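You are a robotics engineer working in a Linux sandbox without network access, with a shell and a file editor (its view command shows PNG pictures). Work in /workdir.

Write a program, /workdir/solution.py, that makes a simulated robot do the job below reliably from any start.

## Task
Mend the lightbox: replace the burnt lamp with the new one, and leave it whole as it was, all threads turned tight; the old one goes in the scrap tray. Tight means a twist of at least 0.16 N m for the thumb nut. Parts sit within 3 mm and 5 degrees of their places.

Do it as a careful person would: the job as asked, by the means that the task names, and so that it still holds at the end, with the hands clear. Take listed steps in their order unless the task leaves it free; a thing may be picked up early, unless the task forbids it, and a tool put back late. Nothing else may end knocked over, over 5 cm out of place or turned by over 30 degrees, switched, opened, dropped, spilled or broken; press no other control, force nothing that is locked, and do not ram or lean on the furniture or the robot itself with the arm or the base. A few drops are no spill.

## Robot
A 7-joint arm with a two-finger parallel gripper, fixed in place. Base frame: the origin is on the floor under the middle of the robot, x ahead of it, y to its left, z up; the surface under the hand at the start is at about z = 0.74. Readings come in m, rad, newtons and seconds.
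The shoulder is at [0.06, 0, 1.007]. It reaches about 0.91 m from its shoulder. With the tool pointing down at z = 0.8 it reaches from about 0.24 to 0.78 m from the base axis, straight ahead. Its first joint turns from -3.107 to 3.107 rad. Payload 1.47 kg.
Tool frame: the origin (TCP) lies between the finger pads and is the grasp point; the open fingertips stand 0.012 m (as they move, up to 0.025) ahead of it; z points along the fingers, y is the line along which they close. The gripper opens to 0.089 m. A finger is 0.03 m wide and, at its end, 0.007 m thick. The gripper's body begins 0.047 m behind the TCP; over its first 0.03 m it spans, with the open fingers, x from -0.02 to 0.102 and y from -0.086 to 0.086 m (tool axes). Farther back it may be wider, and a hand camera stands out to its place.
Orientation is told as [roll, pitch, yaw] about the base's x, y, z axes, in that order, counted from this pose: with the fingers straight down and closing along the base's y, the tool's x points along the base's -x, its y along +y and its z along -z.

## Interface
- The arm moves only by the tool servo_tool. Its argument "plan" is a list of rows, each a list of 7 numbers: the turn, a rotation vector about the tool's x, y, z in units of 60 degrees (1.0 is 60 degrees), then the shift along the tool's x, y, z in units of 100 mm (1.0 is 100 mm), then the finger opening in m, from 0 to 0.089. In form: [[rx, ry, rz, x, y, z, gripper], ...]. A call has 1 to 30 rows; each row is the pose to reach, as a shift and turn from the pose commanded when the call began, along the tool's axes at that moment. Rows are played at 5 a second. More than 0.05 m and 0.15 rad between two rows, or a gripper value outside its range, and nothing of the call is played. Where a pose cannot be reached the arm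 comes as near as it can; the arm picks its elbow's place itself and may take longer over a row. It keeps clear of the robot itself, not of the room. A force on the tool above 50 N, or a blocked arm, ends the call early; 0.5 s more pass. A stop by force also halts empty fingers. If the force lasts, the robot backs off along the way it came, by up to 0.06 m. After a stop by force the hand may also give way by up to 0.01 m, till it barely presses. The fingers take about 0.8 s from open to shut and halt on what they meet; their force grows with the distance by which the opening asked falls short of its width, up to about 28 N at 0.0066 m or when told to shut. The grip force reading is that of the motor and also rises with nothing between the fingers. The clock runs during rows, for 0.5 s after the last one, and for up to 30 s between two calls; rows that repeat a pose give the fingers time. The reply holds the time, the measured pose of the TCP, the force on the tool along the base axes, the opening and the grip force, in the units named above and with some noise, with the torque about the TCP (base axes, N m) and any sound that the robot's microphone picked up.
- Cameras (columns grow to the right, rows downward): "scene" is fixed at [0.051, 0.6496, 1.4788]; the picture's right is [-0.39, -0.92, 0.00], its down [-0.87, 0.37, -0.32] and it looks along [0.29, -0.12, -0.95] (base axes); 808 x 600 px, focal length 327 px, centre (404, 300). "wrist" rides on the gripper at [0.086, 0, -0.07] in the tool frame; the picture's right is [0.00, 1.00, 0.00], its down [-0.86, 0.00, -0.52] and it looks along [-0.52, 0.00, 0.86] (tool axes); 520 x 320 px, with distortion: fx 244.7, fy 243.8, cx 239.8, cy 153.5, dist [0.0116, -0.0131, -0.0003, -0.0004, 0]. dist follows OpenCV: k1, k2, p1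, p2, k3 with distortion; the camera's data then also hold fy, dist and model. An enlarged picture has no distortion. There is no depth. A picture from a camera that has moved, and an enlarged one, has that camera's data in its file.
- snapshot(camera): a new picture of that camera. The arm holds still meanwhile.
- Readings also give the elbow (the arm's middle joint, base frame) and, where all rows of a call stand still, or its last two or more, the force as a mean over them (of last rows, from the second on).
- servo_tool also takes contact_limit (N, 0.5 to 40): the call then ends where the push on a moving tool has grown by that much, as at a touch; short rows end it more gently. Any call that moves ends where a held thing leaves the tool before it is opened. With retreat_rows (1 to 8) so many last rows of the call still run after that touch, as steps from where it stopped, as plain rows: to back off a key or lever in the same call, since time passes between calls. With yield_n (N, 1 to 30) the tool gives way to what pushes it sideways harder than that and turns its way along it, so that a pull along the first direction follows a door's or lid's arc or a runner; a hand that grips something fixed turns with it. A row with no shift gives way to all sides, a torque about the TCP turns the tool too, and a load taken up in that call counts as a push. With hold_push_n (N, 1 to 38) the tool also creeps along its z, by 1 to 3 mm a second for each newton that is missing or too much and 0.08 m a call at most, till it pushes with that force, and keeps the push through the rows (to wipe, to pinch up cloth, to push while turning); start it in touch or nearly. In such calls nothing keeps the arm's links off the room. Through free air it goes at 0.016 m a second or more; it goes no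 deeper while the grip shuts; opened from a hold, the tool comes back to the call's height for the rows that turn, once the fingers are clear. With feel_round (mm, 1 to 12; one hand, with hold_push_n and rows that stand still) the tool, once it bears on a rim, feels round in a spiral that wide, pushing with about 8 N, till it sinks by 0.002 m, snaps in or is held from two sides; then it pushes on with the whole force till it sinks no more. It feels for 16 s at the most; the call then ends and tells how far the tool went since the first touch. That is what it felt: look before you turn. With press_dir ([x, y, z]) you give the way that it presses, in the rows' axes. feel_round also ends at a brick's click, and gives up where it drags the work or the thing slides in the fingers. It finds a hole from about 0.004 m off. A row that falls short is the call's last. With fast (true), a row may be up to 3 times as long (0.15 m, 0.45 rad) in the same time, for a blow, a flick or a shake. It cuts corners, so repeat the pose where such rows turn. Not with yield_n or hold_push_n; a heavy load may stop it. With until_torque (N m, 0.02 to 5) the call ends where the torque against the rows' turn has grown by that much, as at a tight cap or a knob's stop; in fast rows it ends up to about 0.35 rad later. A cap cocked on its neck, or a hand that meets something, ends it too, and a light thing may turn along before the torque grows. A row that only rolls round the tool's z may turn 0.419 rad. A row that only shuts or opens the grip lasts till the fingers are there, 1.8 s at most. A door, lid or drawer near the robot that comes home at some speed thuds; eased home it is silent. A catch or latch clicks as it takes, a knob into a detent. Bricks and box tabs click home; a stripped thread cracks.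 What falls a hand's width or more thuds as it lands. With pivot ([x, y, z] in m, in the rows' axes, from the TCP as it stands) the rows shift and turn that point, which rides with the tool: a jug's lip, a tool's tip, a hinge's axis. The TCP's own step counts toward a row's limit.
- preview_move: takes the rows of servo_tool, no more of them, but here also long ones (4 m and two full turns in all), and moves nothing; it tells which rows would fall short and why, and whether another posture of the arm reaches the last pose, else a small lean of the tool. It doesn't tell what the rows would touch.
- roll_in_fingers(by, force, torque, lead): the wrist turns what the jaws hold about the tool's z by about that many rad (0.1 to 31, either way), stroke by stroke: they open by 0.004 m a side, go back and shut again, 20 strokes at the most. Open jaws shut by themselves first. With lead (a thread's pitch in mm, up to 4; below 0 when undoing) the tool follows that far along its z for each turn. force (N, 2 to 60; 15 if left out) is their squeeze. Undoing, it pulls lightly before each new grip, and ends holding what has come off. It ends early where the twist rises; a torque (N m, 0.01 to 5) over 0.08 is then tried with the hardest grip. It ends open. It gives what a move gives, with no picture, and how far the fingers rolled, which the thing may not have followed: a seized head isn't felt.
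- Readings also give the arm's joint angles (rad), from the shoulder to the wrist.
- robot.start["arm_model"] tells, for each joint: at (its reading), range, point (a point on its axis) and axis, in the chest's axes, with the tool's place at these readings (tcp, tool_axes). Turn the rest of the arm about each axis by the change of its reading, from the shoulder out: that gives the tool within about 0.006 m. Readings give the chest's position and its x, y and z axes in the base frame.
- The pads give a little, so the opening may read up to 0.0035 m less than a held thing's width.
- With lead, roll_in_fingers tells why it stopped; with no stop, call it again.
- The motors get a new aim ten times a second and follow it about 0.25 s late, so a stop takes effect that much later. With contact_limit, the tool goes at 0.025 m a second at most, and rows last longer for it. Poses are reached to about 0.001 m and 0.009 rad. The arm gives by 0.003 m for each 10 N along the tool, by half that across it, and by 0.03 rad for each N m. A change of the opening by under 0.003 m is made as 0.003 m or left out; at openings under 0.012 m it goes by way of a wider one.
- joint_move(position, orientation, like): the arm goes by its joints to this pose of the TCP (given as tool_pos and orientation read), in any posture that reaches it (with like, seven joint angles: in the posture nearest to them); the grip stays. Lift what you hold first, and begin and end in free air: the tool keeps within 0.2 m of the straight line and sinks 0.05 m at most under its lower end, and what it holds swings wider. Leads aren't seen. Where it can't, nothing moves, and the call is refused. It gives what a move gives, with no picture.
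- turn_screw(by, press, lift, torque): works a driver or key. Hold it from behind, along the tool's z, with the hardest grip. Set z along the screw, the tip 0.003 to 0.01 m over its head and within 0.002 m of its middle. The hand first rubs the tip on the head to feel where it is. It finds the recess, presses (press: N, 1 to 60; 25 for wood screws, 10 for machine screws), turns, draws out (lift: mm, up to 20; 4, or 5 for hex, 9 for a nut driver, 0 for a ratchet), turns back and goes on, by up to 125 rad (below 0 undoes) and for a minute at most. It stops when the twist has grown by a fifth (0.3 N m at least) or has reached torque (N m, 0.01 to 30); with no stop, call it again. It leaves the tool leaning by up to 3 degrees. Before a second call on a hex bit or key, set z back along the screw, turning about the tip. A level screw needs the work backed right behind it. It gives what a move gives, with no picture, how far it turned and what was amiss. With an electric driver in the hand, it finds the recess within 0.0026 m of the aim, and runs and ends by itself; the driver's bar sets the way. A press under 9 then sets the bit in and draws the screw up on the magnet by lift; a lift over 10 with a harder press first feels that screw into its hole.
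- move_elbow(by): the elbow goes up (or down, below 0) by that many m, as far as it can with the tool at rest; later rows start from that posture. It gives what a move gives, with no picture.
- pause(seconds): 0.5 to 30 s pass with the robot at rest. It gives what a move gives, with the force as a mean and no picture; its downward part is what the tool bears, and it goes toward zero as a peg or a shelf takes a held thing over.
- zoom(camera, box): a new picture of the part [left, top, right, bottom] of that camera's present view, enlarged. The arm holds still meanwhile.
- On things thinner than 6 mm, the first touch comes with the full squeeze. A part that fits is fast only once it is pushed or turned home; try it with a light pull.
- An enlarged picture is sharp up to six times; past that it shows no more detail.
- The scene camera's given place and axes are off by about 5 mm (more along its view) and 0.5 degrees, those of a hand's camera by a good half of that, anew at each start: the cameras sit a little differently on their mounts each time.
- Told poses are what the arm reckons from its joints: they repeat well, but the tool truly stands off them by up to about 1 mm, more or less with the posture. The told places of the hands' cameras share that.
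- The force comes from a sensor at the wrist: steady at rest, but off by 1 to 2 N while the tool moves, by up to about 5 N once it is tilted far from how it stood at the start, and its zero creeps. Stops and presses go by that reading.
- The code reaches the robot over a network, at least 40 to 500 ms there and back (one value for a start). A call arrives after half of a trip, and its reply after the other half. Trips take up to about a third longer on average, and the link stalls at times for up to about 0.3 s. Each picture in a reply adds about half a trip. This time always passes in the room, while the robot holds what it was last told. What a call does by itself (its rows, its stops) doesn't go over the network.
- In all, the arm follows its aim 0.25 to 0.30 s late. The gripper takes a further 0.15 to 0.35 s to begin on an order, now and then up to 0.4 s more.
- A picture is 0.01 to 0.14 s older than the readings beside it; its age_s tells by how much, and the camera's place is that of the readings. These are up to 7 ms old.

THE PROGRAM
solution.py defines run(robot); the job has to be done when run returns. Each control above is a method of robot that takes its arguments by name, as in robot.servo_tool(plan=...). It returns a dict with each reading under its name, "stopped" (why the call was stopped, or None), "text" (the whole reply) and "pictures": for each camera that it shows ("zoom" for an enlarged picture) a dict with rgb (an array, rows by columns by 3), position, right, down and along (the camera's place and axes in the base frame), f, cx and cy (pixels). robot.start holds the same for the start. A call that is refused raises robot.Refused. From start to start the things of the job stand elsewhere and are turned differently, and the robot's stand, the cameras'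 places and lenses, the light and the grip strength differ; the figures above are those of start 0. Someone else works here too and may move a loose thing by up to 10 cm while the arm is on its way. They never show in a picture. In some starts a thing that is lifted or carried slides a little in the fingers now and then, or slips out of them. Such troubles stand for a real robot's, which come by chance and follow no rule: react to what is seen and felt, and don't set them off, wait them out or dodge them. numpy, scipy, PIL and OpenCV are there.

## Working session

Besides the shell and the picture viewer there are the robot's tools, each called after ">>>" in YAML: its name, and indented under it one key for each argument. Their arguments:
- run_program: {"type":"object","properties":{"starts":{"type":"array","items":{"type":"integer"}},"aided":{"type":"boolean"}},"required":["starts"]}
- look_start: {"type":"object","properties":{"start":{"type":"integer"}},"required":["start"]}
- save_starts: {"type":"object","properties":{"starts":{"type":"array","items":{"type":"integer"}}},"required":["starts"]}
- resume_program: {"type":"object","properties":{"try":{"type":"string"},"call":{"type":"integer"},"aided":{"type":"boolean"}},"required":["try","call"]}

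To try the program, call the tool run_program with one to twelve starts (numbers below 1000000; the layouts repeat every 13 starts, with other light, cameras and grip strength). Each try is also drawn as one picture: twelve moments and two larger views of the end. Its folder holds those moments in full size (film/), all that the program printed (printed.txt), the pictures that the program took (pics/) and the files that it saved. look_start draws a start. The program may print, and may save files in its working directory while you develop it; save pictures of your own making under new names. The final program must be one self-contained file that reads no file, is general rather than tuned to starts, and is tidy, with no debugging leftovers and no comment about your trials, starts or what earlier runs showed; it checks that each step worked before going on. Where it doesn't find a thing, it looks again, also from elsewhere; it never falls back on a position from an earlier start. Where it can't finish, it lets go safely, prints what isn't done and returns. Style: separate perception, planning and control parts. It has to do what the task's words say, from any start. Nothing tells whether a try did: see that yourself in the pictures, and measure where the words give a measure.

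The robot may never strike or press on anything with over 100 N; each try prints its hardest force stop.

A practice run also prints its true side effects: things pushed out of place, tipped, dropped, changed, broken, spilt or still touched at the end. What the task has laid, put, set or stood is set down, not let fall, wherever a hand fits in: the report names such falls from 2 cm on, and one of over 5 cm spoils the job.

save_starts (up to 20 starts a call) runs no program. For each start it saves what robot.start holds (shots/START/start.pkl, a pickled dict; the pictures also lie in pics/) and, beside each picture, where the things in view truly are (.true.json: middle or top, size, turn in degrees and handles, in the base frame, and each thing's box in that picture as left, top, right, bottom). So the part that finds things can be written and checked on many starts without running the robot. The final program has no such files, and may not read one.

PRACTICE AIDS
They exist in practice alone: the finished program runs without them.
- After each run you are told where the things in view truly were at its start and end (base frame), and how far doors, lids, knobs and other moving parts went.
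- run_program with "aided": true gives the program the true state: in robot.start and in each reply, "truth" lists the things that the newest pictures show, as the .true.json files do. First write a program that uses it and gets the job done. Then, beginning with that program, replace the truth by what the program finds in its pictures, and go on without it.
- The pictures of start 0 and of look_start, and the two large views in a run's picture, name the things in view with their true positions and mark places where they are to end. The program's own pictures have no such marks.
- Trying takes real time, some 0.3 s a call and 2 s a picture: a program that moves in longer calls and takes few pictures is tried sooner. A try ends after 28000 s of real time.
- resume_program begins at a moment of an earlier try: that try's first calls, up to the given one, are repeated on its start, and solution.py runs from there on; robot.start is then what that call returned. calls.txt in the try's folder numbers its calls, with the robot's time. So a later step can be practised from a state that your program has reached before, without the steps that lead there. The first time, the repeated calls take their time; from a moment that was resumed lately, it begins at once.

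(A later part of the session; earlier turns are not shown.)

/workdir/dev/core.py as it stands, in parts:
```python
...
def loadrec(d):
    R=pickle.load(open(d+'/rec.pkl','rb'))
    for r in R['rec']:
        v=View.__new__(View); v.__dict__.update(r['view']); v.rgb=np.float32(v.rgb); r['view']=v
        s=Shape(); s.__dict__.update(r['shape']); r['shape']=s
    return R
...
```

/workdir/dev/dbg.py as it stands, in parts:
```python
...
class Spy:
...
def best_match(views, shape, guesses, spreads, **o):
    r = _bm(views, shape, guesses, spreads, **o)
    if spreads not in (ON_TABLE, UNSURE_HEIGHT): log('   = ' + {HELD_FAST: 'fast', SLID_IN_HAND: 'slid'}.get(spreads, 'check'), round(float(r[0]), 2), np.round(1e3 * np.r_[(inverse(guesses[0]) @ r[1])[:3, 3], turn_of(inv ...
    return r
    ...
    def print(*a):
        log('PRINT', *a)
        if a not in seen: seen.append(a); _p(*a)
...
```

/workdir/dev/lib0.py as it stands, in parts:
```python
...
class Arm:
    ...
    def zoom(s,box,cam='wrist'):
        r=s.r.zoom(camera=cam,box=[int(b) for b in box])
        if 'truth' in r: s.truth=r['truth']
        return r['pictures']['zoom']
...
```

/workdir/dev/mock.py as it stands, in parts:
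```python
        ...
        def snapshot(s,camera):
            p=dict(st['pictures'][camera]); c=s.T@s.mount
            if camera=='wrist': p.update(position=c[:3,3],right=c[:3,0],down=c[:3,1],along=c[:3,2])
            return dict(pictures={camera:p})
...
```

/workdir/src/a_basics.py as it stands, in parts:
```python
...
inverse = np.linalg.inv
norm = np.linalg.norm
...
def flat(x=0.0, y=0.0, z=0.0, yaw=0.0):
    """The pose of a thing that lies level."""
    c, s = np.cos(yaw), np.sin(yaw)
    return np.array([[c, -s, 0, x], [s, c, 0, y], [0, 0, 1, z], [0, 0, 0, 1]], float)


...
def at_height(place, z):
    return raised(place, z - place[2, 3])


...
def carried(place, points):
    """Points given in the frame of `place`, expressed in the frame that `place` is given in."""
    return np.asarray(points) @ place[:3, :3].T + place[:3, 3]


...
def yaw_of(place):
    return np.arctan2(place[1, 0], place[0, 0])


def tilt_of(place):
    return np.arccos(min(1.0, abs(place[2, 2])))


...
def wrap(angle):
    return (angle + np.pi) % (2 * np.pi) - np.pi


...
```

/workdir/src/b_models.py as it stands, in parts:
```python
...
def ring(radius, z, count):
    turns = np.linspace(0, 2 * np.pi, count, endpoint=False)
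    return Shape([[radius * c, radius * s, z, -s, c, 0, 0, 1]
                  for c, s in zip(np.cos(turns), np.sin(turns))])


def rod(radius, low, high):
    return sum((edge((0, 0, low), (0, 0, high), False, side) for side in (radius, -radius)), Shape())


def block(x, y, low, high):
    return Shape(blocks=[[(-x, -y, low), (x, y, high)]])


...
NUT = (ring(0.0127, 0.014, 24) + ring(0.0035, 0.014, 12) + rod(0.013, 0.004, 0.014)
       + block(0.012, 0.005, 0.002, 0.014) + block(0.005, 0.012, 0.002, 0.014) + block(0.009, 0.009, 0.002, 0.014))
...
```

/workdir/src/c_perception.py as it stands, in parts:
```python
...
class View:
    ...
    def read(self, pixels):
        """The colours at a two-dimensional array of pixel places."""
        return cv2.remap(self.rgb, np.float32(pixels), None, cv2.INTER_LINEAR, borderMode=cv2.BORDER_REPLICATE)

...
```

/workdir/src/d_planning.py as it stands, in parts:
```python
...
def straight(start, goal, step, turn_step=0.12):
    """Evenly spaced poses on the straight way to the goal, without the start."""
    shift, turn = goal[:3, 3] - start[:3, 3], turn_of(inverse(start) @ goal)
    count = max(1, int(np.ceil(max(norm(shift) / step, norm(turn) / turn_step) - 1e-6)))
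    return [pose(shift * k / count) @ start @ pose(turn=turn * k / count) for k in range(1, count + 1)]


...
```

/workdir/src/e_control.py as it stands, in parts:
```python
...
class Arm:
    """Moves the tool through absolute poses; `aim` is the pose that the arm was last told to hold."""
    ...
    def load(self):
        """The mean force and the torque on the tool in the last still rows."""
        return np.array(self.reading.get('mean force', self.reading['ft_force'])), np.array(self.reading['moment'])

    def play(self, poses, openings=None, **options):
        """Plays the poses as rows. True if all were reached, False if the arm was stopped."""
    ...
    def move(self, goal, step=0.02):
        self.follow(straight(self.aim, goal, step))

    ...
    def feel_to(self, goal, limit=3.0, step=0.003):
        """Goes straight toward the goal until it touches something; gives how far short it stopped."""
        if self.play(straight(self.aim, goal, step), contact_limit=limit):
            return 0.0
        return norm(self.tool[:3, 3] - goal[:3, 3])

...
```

```bash
cd /workdir; cat > dev/err.py <<'E'
exec(open('/workdir/dev/core.py').read())
def truths(d):
    out={};n=0
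    for l in open(d+'/log.txt'):
        m=re.match(r'#(\d+)',l)
        if m:n=int(m[1])
        if l.startswith('    T '):
            out[n]=[(x.strip()[:6],np.array([float(v) for v in x.strip()[6:].split()])) for x in l[6:].split(';') if x.strip()]
    return out
KEY={'thumb nut':'thumb ','lightbox':'lightb','new lamp':'new la','burnt lamp':'burnt ','sign face':'sign f','face frame':'face f','scrap tray':'scrap '}
if __name__=='__main__':
  for d in sys.argv[1:]:
    R=loadrec(d); T=truths(d); out={}
    for r in R['rec']:
        if r['n'] not in T or r['result'][0]<0.6 or r['n']<25: continue
        P=r['result'][1]; c=carried(P,[0,0,r['size'][2]/2])
        ts=[v for k,v in T[r['n']] if k==KEY[r['thing']]]
        if not ts: continue
        t=min(ts,key=lambda v:norm(v[:3]-c)); e=c-t[:3]
        if norm(e)>0.015: continue
        tool=r['view'].tool; e=flat(yaw=-yaw_of(tool))[:3,:3]@e
        out.setdefault((r['fn'][5:],r['thing']),[]).append(e*1e3)
    print(d[-7:],' | '.join('%s %s %d: %s'%(k[0],k[1].split()[-1],len(v),' '.join('%.1f'%x for x in np.median(v,0))) for k,v in out.items() if k[1] in('thumb nut','lightbox','sign face')))
E
python dev/err.py runs/018_start{0,1,2,3,4,5,6,7,8,9,10,11}; grep -h "calib " runs/018_start{0,1,2,3,4,5,6,7,8,9,10,11}/log.txt | grep level
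```

```text
_start0 near lightbox 19: 0.0 0.8 1.9 | in_hand nut 7: -1.7 -0.0 -0.4 | in_hand face 3: -0.1 0.4 2.0 | near face 1: -0.1 -0.1 1.5 | near nut 8: -0.4 0.1 0.7
_start1 in_hand nut 5: -0.8 0.3 0.5 | near lightbox 20: -0.7 0.8 1.8 | in_hand face 3: -0.2 0.2 1.6 | near face 1: -0.3 0.4 1.3 | near nut 2: -0.8 0.7 0.6
_start2 near lightbox 22: -0.6 -1.2 1.4 | in_hand nut 4: -0.8 -1.9 0.3 | in_hand face 3: 0.2 -1.3 1.6 | near face 1: 0.3 -0.9 0.9 | near nut 2: -0.5 -1.7 0.2
_start3 near lightbox 26: -1.3 -0.2 1.7 | in_hand nut 5: -3.3 -0.5 -2.2 | in_hand face 3: -0.9 -0.3 1.2 | near face 1: -1.5 -1.1 1.2 | near nut 2: -0.3 -1.1 0.7
_start4 near lightbox 20: -0.3 -0.9 1.3 | in_hand nut 4: -1.7 -1.0 0.0 | in_hand face 3: 0.1 -1.3 1.7 | near face 1: -0.1 -1.0 1.1 | near nut 2: -0.9 -0.9 0.7
_start5 near lightbox 21: -1.1 -0.8 1.7 | in_hand nut 7: -2.0 -1.9 -1.6 | in_hand face 2: -1.5 -0.5 0.9 | near face 1: -1.3 -0.6 0.9 | near nut 2: -0.3 -2.1 0.1
_start6 near lightbox 19: 0.8 -0.1 1.9 | in_hand nut 5: -0.5 -0.8 0.5 | in_hand face 2: 1.1 -0.5 2.0 | near face 1: 0.3 -0.7 1.6 | near nut 2: 0.1 -0.5 0.9
_start7 near lightbox 8: 0.9 -0.3 1.5 | in_hand nut 2: -0.2 -0.4 0.6 | in_hand face 1: -0.0 -0.6 2.5
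_start8 near lightbox 24: 0.2 -0.5 1.7 | in_hand nut 5: -0.9 -0.5 0.3 | in_hand face 7: -0.1 -0.3 2.1 | near face 2: -0.2 -0.6 1.3 | near nut 2: 0.1 0.0 0.8
_start9 near lightbox 17: 0.2 0.2 1.9 | in_hand nut 4: -0.2 -0.9 0.3 | in_hand face 2: 0.7 -0.3 2.2 | near face 1: 0.5 -0.2 1.6 | near nut 2: -0.2 -0.3 0.7
start10 near lightbox 14: -1.9 -0.1 1.3 | in_hand nut 1: -1.7 0.1 0.5 | in_hand face 3: -0.9 0.1 1.2 | near face 1: -1.3 -0.4 1.1 | near nut 7: -1.3 0.3 0.1
start11 in_hand nut 13: -2.6 -0.8 -1.8 | near lightbox 24: 0.5 0.1 1.8 | in_hand face 2: 0.5 -0.3 2.0 | near face 1: 0.1 -0.4 1.3 | near nut 4: 0.6 -1.1 0.7
   calib [ 3.6  0.2 -1.9  0.1  4.3  4.3] (0.4417 0.5498 0.7408 y165.86 t0.00) level 0.7408
   calib [ 0.   1.7 -4.2 -5.1  1.6 -2.8] (0.6306 0.0999 0.7407 y159.87 t0.00) level 0.7407
   calib [-1.8  1.5 -1.2 -0.6  0.7  0.1] (0.7114 0.1219 0.7403 y174.86 t0.00) level 0.7403000000000001
   calib [ 0.9 -0.9  7.   2.1 -0.8 -2.5] (0.6436 0.2314 0.7408 y99.24 t0.00) level 0.7408
   calib [ 1.4  1.9 -0.2 -5.2 -3.2  4.7] (0.7084 0.0590 0.7408 y-0.22 t0.00) level 0.7408
   calib [-3.4  2.5 -2.4 -0.7 -4.1  7.9] (0.6985 0.0614 0.7402 y18.32 t0.00) level 0.7402000000000001
   calib [-0.9  0.  -0.3  0.9 -0.2  0.2] (0.5535 0.1811 0.7410 y146.31 t0.00) level 0.741
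   calib [-1.2  3.5  0.6 -0.5  4.2 -3. ] (0.7288 -0.1080 0.7408 y117.34 t0.00) level 0.7408
   calib [ 3.1  2.4 -0.5 -1.4  2.9 -0.8] (0.3187 0.6029 0.7409 y17.72 t0.00) level 0.7409
   calib [2.8 2.2 3.7 1.3 0.9 4.5] (0.7494 0.1439 0.7408 y133.56 t0.00) level 0.7408
   calib [-0.1  3.  -1.2 -2.8  4.8 -7.2] (0.6423 -0.0844 0.7402 y151.32 t0.00) level 0.7402000000000001
   calib [ 0.4 -1.7 -2.   3.6  1.6 -1.3] (0.6379 0.1859 0.7408 y115.02 t0.00) level 0.7408
```

```bash
cd /workdir; cat > dev/err2.py <<'E'
__name__='x'
exec(open('/workdir/dev/err.py').read())
for d in sys.argv[1:]:
    R=loadrec(d); T=truths(d); out=[]
    for r in R['rec']:
        if r['n'] not in T or r['fn']!='find_in_hand' or r['thing']=='thumb nut': continue
        P=r['result'][1]; c=carried(P,[0,0,r['size'][2]/2])
        ts=[v for k,v in T[r['n']] if k==KEY[r['thing']]]
        if not ts: out.append('%d %s none'%(r['n'],r['thing'][-4:])); continue
        t=ts[0]; e=flat(yaw=-yaw_of(r['view'].tool))[:3,:3]@(c-t[:3]-[0,0,0.0007])*1e3
        tl=np.degrees(tilt_of(P))
        if abs(e).max()>1.8 or abs(tl-t[4])>1 or t[4]>1: out.append('%d %s m%.2f e%.1f,%.1f,%.1f tilt %.1f/%d'%(r['n'],r['thing'][-4:],r['result'][0],*e,tl,t[4]))
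    print(d[-7:],' | '.join(out))
E
python dev/err2.py runs/018_start{0,1,2,3,4,5,6,7,8,9,10,11}
```

```text
_start0 133 rame m0.74 e2.9,-0.4,0.5 tilt 2.5/0 | 169 lamp m0.89 e1.3,-0.7,-6.8 tilt 8.4/0 | 171 lamp m0.86 e-0.5,0.4,-6.5 tilt 0.2/8 | 234 rame m0.64 e1.4,0.5,2.0 tilt 0.5/0
_start1 
_start2 136 rame m0.65 e-0.5,-1.9,-0.5 tilt 0.3/0 | 158 lamp m0.77 e-0.2,-1.8,-0.5 tilt 0.3/1 | 171 lamp m0.93 e-1.1,-1.8,-0.7 tilt 0.3/0
_start3 
_start4 166 lamp m0.94 e-0.3,0.4,7.2 tilt 13.0/11 | 169 lamp m0.90 e-1.5,-0.6,6.4 tilt 0.2/7
_start5 156 lamp m0.73 e-0.6,-1.4,2.1 tilt 0.3/0 | 167 lamp m0.99 e-3.2,-0.6,-0.7 tilt 0.1/1 | 169 lamp m0.99 e-3.3,-0.9,-0.5 tilt 0.1/1 | 185 lamp m0.92 e-2.0,-0.3,0.2 tilt 0.2/1 | 202 face m0.90 e-2.0,0.0,0.4 tilt 0.0/0
_start6 137 face m0.92 e1.2,-0.2,1.5 tilt 3.1/3 | 199 face m0.90 e1.1,-0.8,1.1 tilt 3.3/3
_start7 163 face m0.92 e-0.0,-0.6,1.8 tilt 0.1/0
_start8 138 rame m0.83 e0.4,-0.4,0.5 tilt 3.1/3
_start9 142 face m0.93 e0.6,-0.5,1.5 tilt 3.7/4 | 201 face m0.92 e0.8,-0.0,1.6 tilt 4.4/5
start10 128 rame m0.38 e-3.1,0.3,3.5 tilt 0.2/2 | 132 rame m0.75 e-2.2,-0.8,-3.8 tilt 0.1/2 | 168 lamp m0.82 e-1.9,0.0,0.2 tilt 0.2/0
start11 125 rame m0.53 e-1.4,-1.1,5.2 tilt 0.3/4
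```

```bash
cd /workdir; python dev/lg.py 018_8 183 204 v | cut -c1-170; echo ...; python dev/lg.py 018_8 204 229 v | grep -E " s[0-9]+ t:| T " | cut -c1-110
```

```text
183 T new la .309 .560 .754 14 0
183  = find_near lightbox .012 .79 (.3090 .5600 .7407 y13.82 t0.02)
183  = check .95 [ .5 -0.2 .6 1. .3 1. ]
183 > install [sign face]
183 > fetch [sign face, (.3090 .5600 .7569 y13.82 t0.00)]
183 > locate [sign face]
184 s20  [.519,.5116,.8655] F[-0.13,0.4,0.54] M[-.07,-.02,-.02] 0.0889 
185  = find_near sign face .012 .98 (.5207 .4739 .7413 y90.52 t0.02)
185 > reach_down [sign face, (.5205 .5019 .7669 y90.52 t0.00)]
186 s11  [.5213,.5017,.7923] F[-0.04,0.37,0.75] M[-.02,.0,-.01] 0.0679 
187 s9 t:3.0 [.5208,.5018,.7668] F[-0.2,0.3,0.8] M[-.04,-.03,-.01] 0.0679 
188 s2  [.5211,.502,.7673] F[-0.09,0.33,0.75] M[-.05,-.02,-.02] 0.0522 
188 > lift [sign face, (-0.0280 .0000 .0260 y0.00 t0.00)]
189 s4  [.5213,.5021,.7788] F[-0.07,0.48,-0.7] M[-.02,-.01,-.01] 0.0522 
189 > insert [sign face]
189 > locate [lightbox, ]
190 s28  [.3221,.6514,.841] F[0.07,0.42,-0.58] M[-.04,-.03,-.01] 0.0522 
191 T sign f .296 .661 .823 -20 0
191  = fast .92 [-0.1 -0.2 .6 . -0. -2.5]
191  = find_near lightbox .012 .73 (.3098 .5599 .7409 y13.85 t0.01)
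192 s13  [.3376,.5668,.8261] F[-0.07,0.62,-0.62] M[-.05,-.09,.0] 0.0522 
192  settled [ .5 .2 .2 2. 3. -3.3]
192 > slide_on [(.3370 .5669 .7823 y13.99 t0.00)]
193 s6 t:2.5 [.3367,.5671,.8218] F[-0.4,0.6,-0.5] M[-.09,.02,-.04] 0.0522 ["stopped in row 5
194 s4  [.3381,.5663,.8268] F[0.3,0.51,-0.3] M[-.06,.03,.0] 0.0522 
194 > locate [lightbox, ]
195 s13  [.3226,.6509,.8413] F[-0.07,0.52,-0.36] M[-.06,-.06,.0] 0.0522 
196  = fast .91 [ . -0. .1 . -0. . ]
196  = find_near lightbox .012 .7 (.3093 .5599 .7411 y13.85 t0.02)
197 s13  [.337,.5665,.827] F[0.04,0.58,-0.67] M[-.06,.0,.0] 0.0522 
198 s5  [.337,.5667,.8273] F[-0.1,0.5,-0.37] M[-.06,-.02,-.01] 0.0522 
198  settled [ .5 .3 -1.1 .1 2. -0.3]
198 > slide_on [(.3365 .5668 .7822 y14.00 t0.01)]
199 s6 t:2.5 [.337,.5668,.8222] F[-0.2,0.7,-0.6] M[-.05,.0,-.04] 0.0522 ["stopped in row 6
200 s3  [.3369,.5662,.8265] F[-0.03,0.29,-0.42] M[-.04,-.03,-.01] 0.0522 
201 s3  [.3385,.5672,.8265] F[0.05,0.54,-0.56] M[-.05,-.05,.0] 0.0522 
201  settled [ .5 .1 -0.3 .1 -7. -0.3]
201 > slide_on [(.3380 .5672 .7822 y14.00 t0.01)]
202 s6 t:2.5 [.3386,.5674,.8237] F[-0.3,0.3,1.3] M[-.05,-.14,-.03] 0.0522 ["stopped in row 5
203 s3  [.3374,.5665,.8255] F[-0.21,0.66,-0.65] M[-.07,-.06,-.01] 0.0522 
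204 s3  [.3344,.5657,.8259] F[0.02,0.63,-0.72] M[-.08,-.01,-.02] 0.0522 
204  settled [-0.7 .6 .3 -1.9 -2. -0.3]
204 > slide_on [(.3349 .5664 .7822 y14.00 t0.01)]
...
205 s6 t:2.5 [.335,.5662,.8231] F[1.3,0.8,0.1] M[-.06,-.02,.0] 0.0522 ["stopped in row 4
208 s6 t:2.5 [.3361,.5679,.822] F[0.2,-0.2,-0.5] M[-.07,.01,-.06] 0.0522 ["stopped in row 5
211 s6 t:2.5 [.3359,.5662,.8187] F[-0.9,2.9,-0.4] M[-.04,.04,-.05] 0.0522 ["stopped in row 6
214 T lightb .309 .559 .768 14 0; new la .309 .559 .754 14 0; sign f .295 .660 .823 -21 0
216 s6 t:2.5 [.3386,.5672,.8233] F[0.1,0.4,0.2] M[.0,-.04,.01] 0.0522 ["stopped in row 5
219 s6 t:2.5 [.3362,.5632,.8233] F[0.2,0.2,-0.2] M[-.02,.01,.0] 0.0522 ["stopped in row 5
222 s6 t:2.5 [.3397,.5646,.8234] F[0.3,1.0,1.1] M[-.16,.18,-.01] 0.0522 ["stopped in row 5
228 s6 t:2.5 [.3356,.5654,.8204] F[0.4,0.6,-0.7] M[-.09,-.06,-.02] 0.0522 ["stopped in row 6
```

```bash
cd /workdir; python dev/lg.py 018_1 170 182 v | cut -c1-150; echo ...; python dev/lg.py 018_1 182 212 v | grep -E " s[0-9]+ t:| T " | cut -c1-110; grep -c . /dev/null; for s in 1 2 3 4 5 6 8 9 10 11; do python - <<E
import re
cur=None;out=[]
for l in open('runs/018_start$s/log.txt'):
    if l.startswith('> insert'): out.append([l.split("'")[1].split()[-1],0])
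    if l.startswith('> slide_on'): out[-1][1]+=1
print($s,out)
E
done
```

```text
170 s10  [.5737,.3738,.8026] F[-0.32,-0.24,-0.08] M[.06,-.06,-.01] 0.0337 
171 s10 t:3.0 [.574,.3742,.7738] F[-0.1,-0.3,-0.1] M[.05,-.02,.0] 0.0337 
172 s2  [.5741,.3743,.774] F[-0.28,-0.36,-0.08] M[-.01,-.08,.0] 0.018 
172 > lift [new lamp, (-0.0080 .0000 .0335 y-0.00 t0.00)]
173 s4  [.5739,.3741,.7859] F[-0.62,-0.29,-0.49] M[.04,-.13,-.01] 0.018 
173 > insert [new lamp]
173 > locate [lightbox, ]
174 s19  [.7252,.1194,.8396] F[-0.38,-0.37,-0.56] M[.08,-.06,.0] 0.018 
175 T new la .722 .125 .816 125 0
175  = fast .76 [ .9 .2 .3 -0. . -0.6]
175  = slid .81 [ -3.5 -0.5 -0.5 . 154.6 -0.4]
175  = find_near lightbox .012 .92 (.6296 .1011 .7408 y159.92 t0.09)
176 s14  [.6343,.0974,.7918] F[-0.24,-0.31,-0.76] M[.05,-.06,.0] 0.018 
176  settled [-1.4 1.7 1.1 3. -2. 2.7]
176 > slide_on [(.6362 .0985 .7779 y-20.05 t0.00)]
177 s6 t:2.5 [.6356,.0981,.7847] F[0.7,0.2,-1.1] M[.09,-.12,.05] 0.018 ["stopped in row 6
178 s5  [.6354,.0978,.7938] F[-0.55,-0.39,-0.62] M[.05,-.08,.0] 0.018 
178 > locate [lightbox, ]
179 s15  [.6896,.0232,.8416] F[-0.5,-0.41,-0.57] M[.07,-.12,.01] 0.018 
180 T new la .683 .021 .818 -166 0
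180  = fast .97 [ .2 -0. .2 . -0. -0.8]
180  = find_near lightbox .012 .92 (.6289 .1010 .7410 y159.82 t0.09)
181 s15  [.6342,.0978,.7932] F[-0.24,-0.3,-0.87] M[.06,-.08,.0] 0.018 
181  settled [-0.9 1. -0.5 3. -0. 3.7]
181 > slide_on [(.6353 .0984 .7777 y-20.10 t0.00)]
182 s6 t:2.5 [.6348,.0979,.7869] F[0.0,-0.5,-0.7] M[.04,-.11,.01] 0.018 ["stopped in row 6
...
182 s6 t:2.5 [.6348,.0979,.7869] F[0.0,-0.5,-0.7] M[.04,-.11,.01] 0.018 ["stopped in row 6
185 s6 t:2.5 [.636,.0983,.7869] F[-0.9,-0.6,-0.5] M[.1,-.12,.0] 0.018 ["stopped in row 6
189 s6 t:2.5 [.6349,.0982,.7856] F[0.9,-0.9,-1.2] M[.08,-.1,-.01] 0.018 ["stopped in row 6
193 s6 t:2.5 [.6359,.1007,.7893] F[-0.4,-0.6,0.2] M[.09,-.1,.0] 0.018 ["stopped in row 6
196 s6 t:2.5 [.6343,.0978,.787] F[-0.7,-0.2,-0.5] M[.1,-.12,-.02] 0.018 ["stopped in row 6
199 T lightb .629 .100 .768 -20 0; new la .684 .021 .817 -166 0
201 s6 t:2.5 [.6369,.0982,.7893] F[-0.6,-0.7,0.6] M[.12,-.06,.0] 0.018 ["stopped in row 6
204 s6 t:2.5 [.6326,.0973,.789] F[-0.4,-0.6,0.1] M[.11,-.07,.0] 0.018 ["stopped in row 5
207 s6 t:2.5 [.635,.0962,.7888] F[-0.9,0.0,-0.4] M[.1,-.12,-.02] 0.018 ["stopped in row 5
211 s6 t:2.5 [.6341,.0997,.7886] F[-0.4,-0.3,0.2] M[.01,-.06,.03] 0.018 ["stopped in row 6
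0
1 [['lamp', 10], ['lamp', 1], ['face', 4], ['frame', 1], ['nut', 1], ['nut', 2]]
2 [['lamp', 2], ['face', 5], ['frame', 1], ['nut', 1], ['nut', 1]]
3 [['lamp', 1], ['face', 2], ['frame', 7], ['nut', 1], ['nut', 5]]
4 [['lamp', 2], ['face', 2], ['frame', 1], ['nut', 1], ['nut', 1]]
5 [['lamp', 2], ['face', 1], ['frame', 1], ['nut', 10], ['nut', 1]]
6 [['lamp', 2], ['face', 1], ['frame', 1], ['nut', 4], ['nut', 1]]
8 [['lamp', 1], ['face', 10], ['face', 4], ['frame', 2], ['nut', 4], ['nut', 1]]
9 [['lamp', 1], ['face', 1], ['frame', 1], ['nut', 1], ['nut', 1]]
10 [['lamp', 2], ['face', 4], ['frame', 1]]
11 [['lamp', 1], ['face', 1], ['frame', 10], ['nut', 10], ['nut', 10], ['nut', 4], ['nut', 1]]
```

```bash
cd /workdir; cat > dev/exp_head.py <<'E'

SKIP=('t','tool_pos','orientation','ft_force','moment','finger_gap','finger_force','joint angles','elbow','chest position','chest axes',"joints allow a turn about the tool's z of",'mean force')
def spiral(start, radius, turns, count=28, sway=0.0):
    k=(np.arange(count)+1)/count
    r=radius*np.sqrt(k); a=2*np.pi*turns*np.sqrt(k)
    return [start@flat(ri*np.cos(ai),ri*np.sin(ai),0,sway*np.sin(2.1*i)) for i,(ri,ai) in enumerate(zip(r,a))]
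E
cat src/a_basics.py src/b_models.py src/d_planning.py src/e_control.py dev/exp_head.py > solution.py; cat >> solution.py <<'E'
def run(robot):
    arm=Arm(robot); arm.opening=0.0
    base=arm.tool.copy(); top=0.8232
    def S(): return '%s z%.1f y%.0f F%s M%s'%(np.round(1e3*(arm.tool[:2,3]-base[:2,3]),1),1e3*(arm.tool[2,3]-top),1e3*wrap(yaw_of(arm.tool)-yaw_of(base)),np.round(arm.load[0],1),np.round(arm.load[1],2))
    c=base
    for P,d in ((3,(0,0,0)),(3,(2,0,0)),(3,(0,2,0)),(3,(-1.5,-1.5,8)),(2,(-2,0,0)),(2,(0,-2,0)),(2,(1.5,1.5,-8)),(4,(2,0,0)),(4,(0,2,8)),(4,(-1.5,-1.5,0))):
        above=at_height(c,top+0.004)@flat(d[0]*1e-3,d[1]*1e-3,0,d[2]*1e-3)
        arm.move(above,0.004)
        arm.feel_to(at_height(above,top-0.004),2.5,0.0015); a=S(); t0=arm.reading['t']
        arm.play(spiral(arm.aim,0.0028,2.3,28,0.008),hold_push_n=P); arm.aim=arm.tool
        print(P,d,a,'->',S(),'%.1fs'%(arm.reading['t']-t0),arm.reading['stopped'] or '')
        if arm.tool[2,3]<top-0.003: c=arm.tool
        arm.move(at_height(arm.aim,top+0.004),0.004)
        r=robot.snapshot(camera='wrist')
        print('   ',[(t['name'][:6],t['centre'],t['yaw'],t['tilt']) for t in r['truth'] if t['name'] in('sign face','lightbox housing')])
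E
```

```text
(no output)
```

>>> resume_program:
  try: "018_start8"
  call: 192
  aided: true

```text
start 8: the program ran to its end; ended at 712 s after 50 calls; force stops 0; side effects: lb face is still touched; picture: runs/021_start8/film.png
truly, at the start (base frame, m): lightbox housing middle [0.318, 0.603, 0.768], turned 17.0 degrees; new lamp middle [0.378, 0.408, 0.75], turned -14.0 degrees; sign face middle [0.318, 0.603, 0.765], turned 17.0 degrees; face frame middle [0.318, 0.603, 0.779], turned 17.0 degrees; thumb nut middle [0.217, 0.571, 0.791], turned 17.0 degrees; thumb nut middle [0.419, 0.635, 0.791], turned 17.0 degrees; scrap tray top [0.068, 0.531, 0.744], turned 169.0 degrees; scrap tray middle [0.068, 0.531, 0.752], turned 169.0 degrees
truly, at the end (base frame, m): lightbox housing middle [0.308, 0.543, 0.768], turned 13.0 degrees; sign face middle [0.308, 0.543, 0.808], turned 13.0 degrees; face frame middle [-0.051, 0.655, 0.745], turned 19.0 degrees; thumb nut middle [0.439, 0.462, 0.747], turned 57.0 degrees; thumb nut middle [0.37, 0.486, 0.747], turned -133.0 degrees; burnt lamp middle [0.067, 0.529, 0.754], turned 80.0 degrees; scrap tray top [0.068, 0.531, 0.744], turned 169.0 degrees; scrap tray middle [0.068, 0.531, 0.752], turned 169.0 degrees; leaflet middle [0.246, 0.822, 0.873], turned -7.0 degrees
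truly, parts that move: brown mailer right inner wall turns from 90 (shut) to 0 (open) degrees: 0 at the start, 0 to 0 on the way, 0 at the end; brown mailer right wall top turns from 90 (shut) to 0 (open) degrees: 0 at the start, 0 to 0 on the way, 0 at the end; brown mailer right back ear turns from 90 (shut) to 0 (open) degrees: 0 at the start, 0 to 0 on the way, 0 at the end; brown mailer right outer wall turns from 90 (shut) to 0 (open) degrees: 0 at the start, 0 to 0 on the way, 0 at the end; brown mailer right lid wing turns from 90 (shut) to 0 (open) degrees: 0 at the start, 0 to 0 on the way, 0 at the end; brown mailer right front ear turns from 90 (shut) to 0 (open) degrees: -0 at the start, -0 to -0 on the way, -0 at the end; brown mailer back wall turns from 90 (shut) to 0 (open) degrees: -0 at the start, -0 to -0 on the way, -0 at the end; brown mailer lid turns from 90 (shut) to 0 (open) degrees: -0 at the start, -0 to -0 on the way, -0 at the end
3 (0, 0, 0) [-0.5  0.4] z-0.7 y0 F[-0.3  0.5  0.3] M[-0.07  0.09 -0.04] -> [ 0.6 -2.9] z-14.5 y-3 F[2.1 2.4 0.3] M[-0.08 -0.03  0.03] 6.5s 
    [('lightb', [0.311, 0.557, 0.768], 14.0, 0), ('sign f', [0.31, 0.557, 0.808], 14.0, 0)]
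3 (2, 0, 0) [ 1.2 -1.9] z-0.8 y-3 F[-0.4  0.2  0.7] M[-0.06  0.05 -0.01] -> [ 2.5 -5.6] z-10.9 y-8 F[2.3 2.  0.5] M[ 0.   -0.01 -0.03] 6.5s 
    [('lightb', [0.312, 0.555, 0.768], 13.0, 0), ('sign f', [0.311, 0.555, 0.809], 14.0, 0)]
3 (0, 2, 0) [ 2.2 -6.6] z-0.3 y-5 F[0.2 1.4 0.3] M[-0.06  0.06  0.03] -> [ 3.2 -8.8] z-7.4 y-5 F[ 1.3  3.  -0.4] M[-0.02  0.   -0.03] 6.5s 
    [('lightb', [0.313, 0.551, 0.768], 14.0, 0), ('sign f', [0.312, 0.55, 0.808], 14.0, 0)]
3 (-1.5, -1.5, 8) [ 0.3 -7.8] z0.1 y-12 F[-0.1  0.3  0.3] M[-0.05 -0.1  -0.01] -> [  0.9 -11.2] z-12.3 y-15 F[1.7 3.  0.4] M[-0.04  0.1  -0.25] 6.5s 
    [('lightb', [0.311, 0.549, 0.768], 13.0, 0), ('sign f', [0.31, 0.549, 0.808], 13.0, 0)]
2 (-2, 0, 0) [ -1.5 -10.8] z0.4 y-12 F[0.4 0.7 0.7] M[ 0.01 -0.12  0.03] -> [ -1.5 -14.9] z-2.5 y-15 F[ 2.1  2.5 -0.5] M[-0.02 -0.14 -0.07] 6.5s 
    [('lightb', [0.308, 0.546, 0.768], 13.0, 0), ('sign f', [0.308, 0.546, 0.809], 13.0, 0)]
2 (0, -2, 0) [ 0.2 -8.8] z0.1 y-14 F[0.1 0.9 0.5] M[-0.09 -0.06  0.02] -> [ -1.4 -11.9] z0.2 y-15 F[0.3 1.  0.5] M[-0.14 -0.06 -0.01] 6.5s 
    [('lightb', [0.308, 0.546, 0.768], 13.0, 0), ('sign f', [0.309, 0.549, 0.809], 13.0, 1)]
2 (1.5, 1.5, -8) [  3.8 -12.3] z0.5 y-11 F[-0.2  0.7  0.3] M[-0.08 -0.09  0.  ] -> [  3.5 -15. ] z0.5 y-10 F[0.6 0.7 0.5] M[-0.08 -0.09 -0.02] 6.5s 
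    [('lightb', [0.308, 0.546, 0.768], 13.0, 0), ('sign f', [0.314, 0.545, 0.808], 14.0, 1)]
4 (2, 0, 0) [  2.3 -10.3] z0.5 y-15 F[-0.1  0.5  0.1] M[-0.08 -0.08 -0.01] -> [  3.3 -13.8] z0.1 y-15 F[1.  0.9 2.9] M[-0.03 -0.34  0.  ] 6.5s 
    [('lightb', [0.308, 0.546, 0.768], 13.0, 0), ('sign f', [0.312, 0.546, 0.807], 13.0, 1)]
4 (0, 2, 8) [  0.8 -12.2] z0.4 y-24 F[0.2 0.6 1.3] M[-0.05 -0.16  0.  ] -> [  0.6 -16. ] z-8.1 y-24 F[ 0.8  2.1 -0.4] M[ 0.   -0.04  0.02] 6.5s 
    [('lightb', [0.311, 0.545, 0.768], 13.0, 0), ('sign f', [0.31, 0.545, 0.809], 13.0, 1)]
4 (-1.5, -1.5, 0) [ -1.1 -14.3] z0.8 y-24 F[-0.1  0.4  0.9] M[-0.07 -0.14 -0.02] -> [ -1.2 -17.9] z-16.7 y-26 F[ 1.   3.  -0.2] M[-0.04 -0.11  0.03] 6.5s 
    [('lightb', [0.308, 0.543, 0.768], 13.0, 0), ('sign f', [0.308, 0.543, 0.808], 13.0, 1)]
```

```bash
cd /workdir; cat src/a_basics.py src/b_models.py src/d_planning.py src/e_control.py dev/exp_head.py > solution.py; cat >> solution.py <<'E'
def wiggle(start, radius, sway):
    way=spiral(start,radius,radius/0.0012,25,sway)
    return way+straight(way[-1],start,radius/2.9)[:3]+[start]*2
def run(robot):
    arm=Arm(robot); arm.opening=0.0
    robot.zoom(camera='wrist',box=[195,190,285,280])
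    base=arm.tool.copy(); top=base[2,3]-0.006
    def S(): return '%s z%.1f F%s'%(np.round(1e3*(arm.tool[:2,3]-base[:2,3]),1),1e3*(arm.tool[2,3]-top),np.round(arm.load[0],1))
    c=flat(-0.0006,-0.003)@base
    for P,R,d in ((3,2.5,(2,0)),(3,2.5,(0,2)),(3,2.5,(-1.5,-1.5)),(3,2.5,(-3,0)),(3,2.5,(0,-3)),(3,2.5,(2,2)),(3,3.6,(3,2)),(3,3.6,(-2,3)),(3,3.6,(0,-4)),(3,3.6,(1.5,0))):
        above=flat(d[0]*1e-3,d[1]*1e-3)@at_height(c,top+0.004)
        arm.move(above,0.004)
        arm.feel_to(at_height(above,top-0.004),2.5,0.0015); a=S(); t0=arm.reading['t']
        arm.play(wiggle(arm.aim,R*1e-3,0.0),hold_push_n=P); arm.aim=arm.tool
        print(P,R,d,a,'->',S(),'%.1fs'%(arm.reading['t']-t0),arm.reading['stopped'] or '',arm.gap)
        if arm.tool[2,3]<top-0.002: c=arm.tool
        arm.move(at_height(arm.aim,top+0.004),0.004)
    r=robot.snapshot(camera='wrist'); print(arm.tool[:3,3],[(t['name'][:6],t['centre'],t['yaw'],t['tilt']) for t in r['truth'] if t['name'] in('thumb nut','lightbox housing')])
E
```

```text
(no output)
```

>>> resume_program:
  try: "018_start0"
  call: 254
  aided: true

```text
start 0: the program ran to its end; ended at 764 s after 42 calls; force stops 0; side effects: lb nut0 is still touched; picture: runs/022_start0/film.png
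truly, at the start (base frame, m): lightbox housing middle [0.442, 0.549, 0.768], turned -14.0 degrees; new lamp middle [0.673, 0.468, 0.75], turned -91.0 degrees; sign face middle [0.442, 0.549, 0.765], turned -14.0 degrees; face frame middle [0.442, 0.549, 0.779], turned -14.0 degrees; thumb nut middle [0.339, 0.575, 0.791], turned -14.0 degrees; thumb nut middle [0.545, 0.524, 0.791], turned -14.0 degrees; scrap tray top [0.225, 0.518, 0.744], turned 0.0 degrees; scrap tray middle [0.225, 0.518, 0.752], turned 0.0 degrees; brown mailer right inner wall middle [0.044, 0.462, 0.741], turned to 0.0 degrees (shut 90.0, open 0.0); brown mailer right wall top middle [0.01, 0.462, 0.741], turned to 0.0 degrees (shut 90.0, open 0.0); brown mailer right outer wall middle [-0.025, 0.463, 0.741], turned to 0.0 degrees (shut 90.0, open 0.0); leaflet middle [0.39, 0.801, 0.873], turned 11.0 degrees; brown mailer right front ear middle [-0.033, 0.371, 0.741], turned to -0.0 degrees (shut 90.0, open 0.0); brown mailer right back ear middle [-0.032, 0.554, 0.741], turned to 0.0 degrees (shut 90.0, open 0.0)
truly, at the end (base frame, m): lightbox housing middle [0.444, 0.507, 0.768], turned -13.0 degrees; sign face middle [0.444, 0.507, 0.765], turned -13.0 degrees; face frame middle [0.444, 0.507, 0.779], turned -13.0 degrees; thumb nut middle [0.342, 0.531, 0.805], turned 45.0 degrees; burnt lamp middle [0.223, 0.518, 0.754], turned 91.0 degrees; scrap tray top [0.225, 0.518, 0.744], turned 0.0 degrees; scrap tray middle [0.225, 0.518, 0.752], turned 0.0 degrees; leaflet middle [0.39, 0.805, 0.873], turned 10.0 degrees; brown mailer right inner wall middle [0.044, 0.462, 0.741], turned to 0.0 degrees (shut 90.0, open 0.0); brown mailer right wall top middle [0.01, 0.462, 0.741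], turned to 0.0 degrees (shut 90.0, open 0.0); brown mailer right outer wall middle [-0.025, 0.463, 0.741], turned to 0.0 degrees (shut 90.0, open 0.0); brown mailer right back ear middle [-0.032, 0.554, 0.741], turned to 0.0 degrees (shut 90.0, open 0.0); brown mailer right lid wing middle [-0.044, 0.648, 0.741], turned to 0.0 degrees (shut 90.0, open 0.0); brown mailer right front ear middle [-0.033, 0.371, 0.741], turned to -0.0 degrees (shut 90.0, open 0.0)
truly, parts that move: brown mailer right inner wall turns from 90 (shut) to 0 (open) degrees: 0 at the start, 0 to 0 on the way, 0 at the end; brown mailer right wall top turns from 90 (shut) to 0 (open) degrees: 0 at the start, 0 to 0 on the way, 0 at the end; brown mailer right outer wall turns from 90 (shut) to 0 (open) degrees: 0 at the start, 0 to 0 on the way, 0 at the end; brown mailer right front ear turns from 90 (shut) to 0 (open) degrees: -0 at the start, -0 to -0 on the way, -0 at the end; brown mailer right back ear turns from 90 (shut) to 0 (open) degrees: 0 at the start, 0 to 0 on the way, 0 at the end; brown mailer right lid wing turns from 90 (shut) to 0 (open) degrees: 0 at the start, 0 to 0 on the way, 0 at the end
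3 2.5 (2, 0) [ 0.6 -2.7] z-0.2 F[-0.1 -0.2  0.3] -> [ 0.7 -1.8] z-6.2 F[-1.2  1.6  2.2] 6.6s  0.0257
3 2.5 (0, 2) [ 1.4 -0.5] z-0.4 F[ 0.3 -0.1  0.4] -> [ 1.1 -0.6] z-3.9 F[ 0.4 -0.   0. ] 6.6s  0.0257
3 2.5 (-1.5, -1.5) [-0.5 -1.8] z-0.4 F[ 0.3 -0.1  0.5] -> [ 0.7 -2. ] z-5.1 F[2.4 1.3 0.7] 6.6s  0.0257
3 2.5 (-3, 0) [-3.7 -2. ] z-0.3 F[ 0.2 -0.2  0.4] -> [-3.6 -2.1] z-0.4 F[1.2 0.5 2.6] 6.6s  0.0257
3 2.5 (0, -3) [ 0.6 -5. ] z-0.4 F[0.2 0.  0.3] -> [-0.1 -3.4] z-6.8 F[-0.2  2.7  1.9] 6.6s  0.0257
3 2.5 (2, 2) [ 2.3 -2.8] z-0.5 F[ 0.1 -0.1  0.5] -> [ 3.2 -3.1] z-0.7 F[0.5 0.7 2.6] 6.7s  0.0257
3 3.6 (3, 2) [ 1.8 -1.5] z-0.6 F[0.2 0.  0.8] -> [ 2.  -1.3] z-0.7 F[0.5 0.9 2.7] 6.6s  0.0257
3 3.6 (-2, 3) [-1.7 -0.2] z-0.7 F[0.2 0.1 0.7] -> [-1.7 -0.7] z-0.7 F[0.4 0.9 2.4] 6.6s  0.0257
3 3.6 (0, -4) [-0.1 -6.9] z-4.9 F[0.4 0.1 0.1] -> [-0.1 -6.1] z-7.1 F[1.  1.7 2.4] 6.7s  0.0257
3 3.6 (1.5, 0) [ 0.8 -7.1] z-1.1 F[ 0.3 -0.1  0.4] -> [ 0.5 -5. ] z-7.4 F[-1.   2.7  2.5] 6.6s  0.0257
[0.3407 0.5292 0.8237] [('lightb', [0.444, 0.507, 0.768], -13.0, 0), ('thumb ', [0.342, 0.531, 0.805], 45.0, 0)]
```

```bash
cd /workdir; ls runs/022_start0/pics | tail -5; python - <<'E'
import glob
from PIL import Image
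f=sorted(glob.glob('/workdir/runs/022_start0/pics/*zoom*.png'))[-1]; im=Image.open(f); print(im.size); im.save('/tmp/m.png'); print(open(f[:-4]+'.json').read())
E
```

```text
298_zoom.json
298_zoom.png
341_wrist.json
341_wrist.png
(520, 321)
{"position": [0.3769, 0.6143, 0.8985], "right": [0.9015, -0.4326, -0.0085], "down": [-0.3665, -0.7741, 0.5162], "along": [-0.2299, -0.4624, -0.8564], "f": 870.7, "cx": 259.1, "cy": -130.3, "age_s": 0.035}
```

View /tmp/m.png

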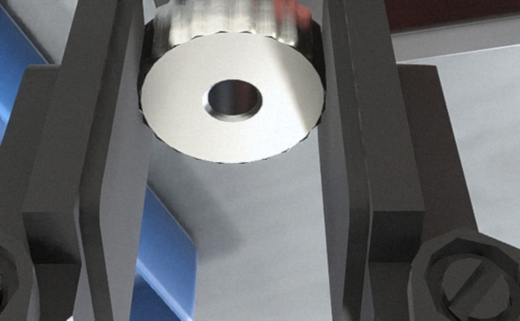

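```bash
cd /workdir; cat > dev/nutfit.py <<'E'
__name__='x'
exec(open('/workdir/dev/err.py').read())
body=(block(0.012, 0.005, 0.002, 0.013) + block(0.005, 0.012, 0.002, 0.013) + block(0.009, 0.009, 0.002, 0.013))
V={'old':NUT,'12/4':ring(0.012,0.014,24)+ring(0.004,0.014,12)+rod(0.013,0.004,0.013)+body,
   '12/3.7':ring(0.012,0.014,24)+ring(0.0037,0.014,12)+rod(0.013,0.004,0.013)+body,
   '12.2/3.8':ring(0.0122,0.014,24)+ring(0.0038,0.014,12)+rod(0.013,0.004,0.013)+body}
res={}
for s in range(12):
    d='runs/018_start%d'%s; R=loadrec(d); T=truths(d); be=[]
    for r in R['rec']:
        if r['thing']=='lightbox' and r['n'] in T and r['n']>25 and r['result'][0]>.6:
            ts=[v for k,v in T[r['n']] if k=='lightb']
            if ts: be.append(r['result'][1][:3,3]-ts[0][:3]+[0,0,.028])
    be=np.median(be,0)
    for r in R['rec']:
        if r['thing']!='thumb nut' or r['n'] not in T: continue
        P=r['result'][1]; ts=[v for k,v in T[r['n']] if k=='thumb ']
        if not ts: continue
        t=min(ts,key=lambda v:norm(v[:3]-P[:3,3]))
        if norm(t[:3]-P[:3,3])>0.02 or t[4]>5: continue
        G=flat(*(t[:3]+be-[0,0,.007]),yaw_of(r['view'].tool))
        for name,sh in V.items():
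            for mode,sp in (('z',(0.002,0.002,0.0002,.002,.002,.002)),('free',(0.004,0.002,0.004,.002,.002,.002))):
                m,Q=best_match([r['view']],sh,[G],sp)
                res.setdefault((r['fn'][5:],mode,name),[]).append(np.r_[m,1e3*(inverse(G)@Q)[:3,3]])
for k,v in sorted(res.items()): v=np.array(v); print(k,len(v),'mean',np.round(v.mean(0),2),'sd',np.round(v.std(0),2),'minm',round(v[:,0].min(),2))
E
python dev/nutfit.py
```

```text
('in_hand', 'free', '12.2/3.8') 63 mean [ 0.84 -0.59 -0.   -0.06] sd [0.09 0.64 0.46 0.8 ] minm 0.63
('in_hand', 'free', '12/3.7') 63 mean [ 0.86  0.26 -0.04  0.77] sd [0.09 0.53 0.46 0.62] minm 0.64
('in_hand', 'free', '12/4') 63 mean [0.8  0.2  0.07 0.68] sd [0.12 0.62 0.41 0.79] minm 0.51
('in_hand', 'free', 'old') 63 mean [ 0.83 -1.53 -0.2  -1.21] sd [0.07 1.   0.49 0.97] minm 0.68
('in_hand', 'z', '12.2/3.8') 63 mean [ 0.84 -0.54 -0.01  0.  ] sd [0.1  0.56 0.47 0.01] minm 0.62
('in_hand', 'z', '12/3.7') 63 mean [ 0.86 -0.53 -0.07  0.01] sd [0.09 0.57 0.47 0.01] minm 0.63
('in_hand', 'z', '12/4') 63 mean [ 0.81 -0.5   0.09  0.01] sd [0.12 0.56 0.4  0.01] minm 0.51
('in_hand', 'z', 'old') 63 mean [ 0.76 -0.27 -0.18 -0.  ] sd [0.12 0.56 0.46 0.01] minm 0.0
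('near', 'free', '12.2/3.8') 35 mean [ 0.95 -0.02 -0.06 -0.58] sd [0.04 0.62 0.52 0.66] minm 0.8
('near', 'free', '12/3.7') 35 mean [ 0.93  0.29 -0.07  1.65] sd [0.04 0.6  0.51 0.68] minm 0.8
('near', 'free', '12/4') 35 mean [ 0.87  0.3  -0.04  1.67] sd [0.05 0.61 0.51 0.71] minm 0.72
('near', 'free', 'old') 35 mean [ 0.98 -0.66 -0.09 -5.22] sd [0.02 0.64 0.52 0.55] minm 0.93
('near', 'z', '12.2/3.8') 35 mean [ 0.94  0.05 -0.07 -0.01] sd [0.04 0.61 0.51 0.01] minm 0.78
('near', 'z', '12/3.7') 35 mean [ 0.95  0.04 -0.07  0.01] sd [0.04 0.59 0.5  0.  ] minm 0.8
('near', 'z', '12/4') 35 mean [ 0.89  0.03 -0.01  0.01] sd [0.05 0.6  0.48 0.  ] minm 0.72
('near', 'z', 'old') 35 mean [ 0.8  -0.19 -0.19 -0.01] sd [0.07 0.5  0.49 0.  ] minm 0.67
```

```bash
cd /workdir; python dev/lg.py 018_0 245 251 v | cut -c1-150; echo; python dev/lg.py 018_10 118 134 v | cut -c1-170; echo; python dev/lg.py 018_7 168 180 v | cut -c1-200
```

```text
245  = find_near thumb nut .012 .87 (.6026 .3718 .7407 y53.20 t0.00)
245 > reach_down [thumb nut, (.6026 .3718 .7683 y34.41 t0.00)]
246 s12  [.6016,.3709,.7887] F[0.34,-0.12,0.11] M[.01,.06,.01] 0.042 
247 s8 t:3.0 [.601,.3705,.767] F[0.3,-0.1,0.1] M[.02,.04,.01] 0.042 
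248 s2  [.6015,.3714,.7671] F[0.33,-0.03,0.07] M[.01,.06,.0] 0.026 
248 > lift [thumb nut, (.0000 -0.0000 .0275 y-18.79 t0.00)]
249 s4  [.6014,.3714,.779] F[0.33,-0.14,-0.22] M[.01,.05,.0] 0.026 
249 > insert [thumb nut]
249 > locate [lightbox, ]
250 s19  [.322,.5011,.8419] F[0.38,-0.12,-0.01] M[.02,.06,.0] 0.026 
251 T thumb  .323 .503 .822 40 2
251  = fast .85 [-0.1 -0.1 .1 .1 -0. -0. ]
251  = find_near lightbox .012 .88 (.4422 .5105 .7408 y165.88 t0.06)

118 s16 t:4.0 [.6715,.0557,.7687] F[0.1,0.0,0.4] M[-.01,.05,-.01] 0.0252 ["stopped in row 13
118 > let_go [(.6711 .0565 .7402 y-8.17 t0.00)]
119 s2  [.6715,.0557,.7687] F[0.11,0.04,0.12] M[-.03,.03,-.01] 0.0332 
120 s5  [.6707,.0557,.7905] F[-0.14,0.12,-0.1] M[-.03,.0,.0] 0.0332 
120 > remove [face frame]
120 > locate [lightbox]
121 s15  [.7104,-.1221,.8652] F[0.02,0.03,-0.02] M[-.02,.0,.0] 0.0884 
122 T thumb  .673 .056 .747 8 0
122  = find_near lightbox .012 .9 (.6403 -0.0830 .7400 y151.37 t0.04)
122 > reach_down [face frame, (.6648 -0.0964 .7977 y-28.63 t0.00)]
123 s10  [.6644,-.0962,.8156] F[-0.17,0.01,0.09] M[-.01,-.01,.0] 0.0716 
124 s6 t:3.0 [.6638,-.0957,.7977] F[-0.1,-0.1,0.0] M[.02,.0,.0] 0.0716 
125 s2  [.6637,-.0959,.798] F[-0.06,-0.13,0.41] M[-.02,-.03,-.01] 0.056 
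125 > lift [face frame, (-0.0280 .0000 .0235 y180.00 t0.00)]
126 s7  [.6641,-.0959,.8279] F[-0.04,0.06,-0.82] M[-.02,.0,.0] 0.056 
126 > park []
126 > set_down [(.6903 .1670 .7402 y-140.00 t0.00)]
127 s18  [.7126,.1857,.7812] F[-0.31,-0.23,2.86] M[-.12,-.04,-.02] 0.056 
128 T new la .719 .078 .750 79 0; sign f .642 -0.083 .765 -29 0; face f .694 .170 .758 40 2; scrap  .607 .208 .752 127 0
128  = fast .38 [-0.4 -0. -0.2 . -0. -0.5]
128  = slid .58 [ 3.1 2.6 .2 -0. -61. . ]
129 s16 t:4.0 [.713,.1859,.7811] F[0.3,0.4,0.4] M[-.08,-.01,.02] 0.056 ["stopped in row 4
130 s3  [.7113,.1841,.7937] F[-0.07,0.03,-0.71] M[.02,.01,.01] 0.056 
130 !! set_down the face frame found no level footing
130 !! park the face frame found no level footing
130 !! remove the face frame found no level footing
130 > remove [face frame]
130 > park []
130 > set_down [(.6203 .3570 .7402 y160.00 t0.00)]
131 s18  [.6451,.3462,.7794] F[0.13,0.05,-1.03] M[-.05,-.04,-.01] 0.056 
132 T face f .621 .355 .757 -20 2
132  = fast .39 [-0.3 -0.1 -0.2 -0. -0. -0.8]
132  = slid .75 [ 3.3 .6 -8.8 -0. 8.4 -2.5]
133 s3  [.6444,.3473,.7857] F[0.0,0.03,-0.53] M[-.02,-.02,.0] 0.056 
134 s16 t:4.0 [.6446,.3474,.7668] F[0.1,0.4,0.1] M[.01,.08,-.02] 0.056 ["stopped in row 16
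134 > let_go [(.6203 .3570 .7402 y160.00 t0.00)]

168 s18  [.7066,-.1603,.8681] F[-0.26,-0.49,0.23] M[.06,-.03,.0] 0.0884 
169 m0 by:0.3 [.7067,-.1604,.8682] F[-0.4,-0.6,0.2] M[.09,-.05,.0] 0.0884 ['out of reach, approached as far as the arm can: row 1']
170 T sign f .660 .270 .749 110 0; burnt  .670 -0.089 .754 -63 0
170  = find_near lightbox .012 .87 (.6702 -0.0898 .7406 y117.61 t0.02)
170 > reach_down [burnt lamp, (.6739 -0.0969 .7783 y-62.39 t0.00)]
171 s11  [.6748,-.0969,.806] F[-0.4,-0.52,0.22] M[.09,-.05,.0] 0.0237 
172 m0 by:0.3 [.6747,-.0969,.806] F[-0.3,-0.5,0.1] M[.08,-.03,.0] 0.0237 ['out of reach, approached as far as the arm can: row 1']
173 s10 t:3.0 [.674,-.0971,.7781] F[-0.3,-0.5,0.3] M[.07,-.05,.01] 0.0237 
174 s2  [.6741,-.0971,.7783] F[-0.25,-0.47,0.35] M[.09,-.04,-.01] 0.0181 
174 > lift [burnt lamp, (-0.0080 .0000 .0335 y180.00 t0.00)]
175 s6  [.6743,-.0974,.7975] F[-0.39,-0.61,-0.39] M[.09,-.06,-.01] 0.0181 
175 > locate [scrap tray]
176 s25  [.6573,-.0644,.8478] F[-0.5,-0.5,0.1] M[.08,-.06,.0] 0.0 ['stopped in row 5: the held thing left the tool; the commanded pose is now the measured o
176 !! locate it slipped out of the
176 !! remove it slipped out of the
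176 > remove [burnt lamp]
176 > fetch [burnt lamp]
176 > locate [burnt lamp]
177 s8  [.6523,-.0582,.8657] F[-0.32,-0.54,0.08] M[.08,-.04,.0] 0.0884 
178 m0 by:0.3 [.6523,-.0582,.8658] F[-0.4,-0.4,0.1] M[.07,-.06,.0] 0.0884 ['out of reach, approached as far as the arm can: row 1']
179 T burnt  .679 -0.085 .759 -62 49
179  = find_near burnt lamp .012 .34 (.6681 -0.0614 .7408 y122.42 t0.00)
179  = find_near burnt lamp .15 .85 (.6777 -0.0722 .7408 y117.78 t0.00)
180 s9  [.6779,-.0724,.8661] F[-0.34,-0.51,0.15] M[.07,-.07,.0] 0.0884 
```

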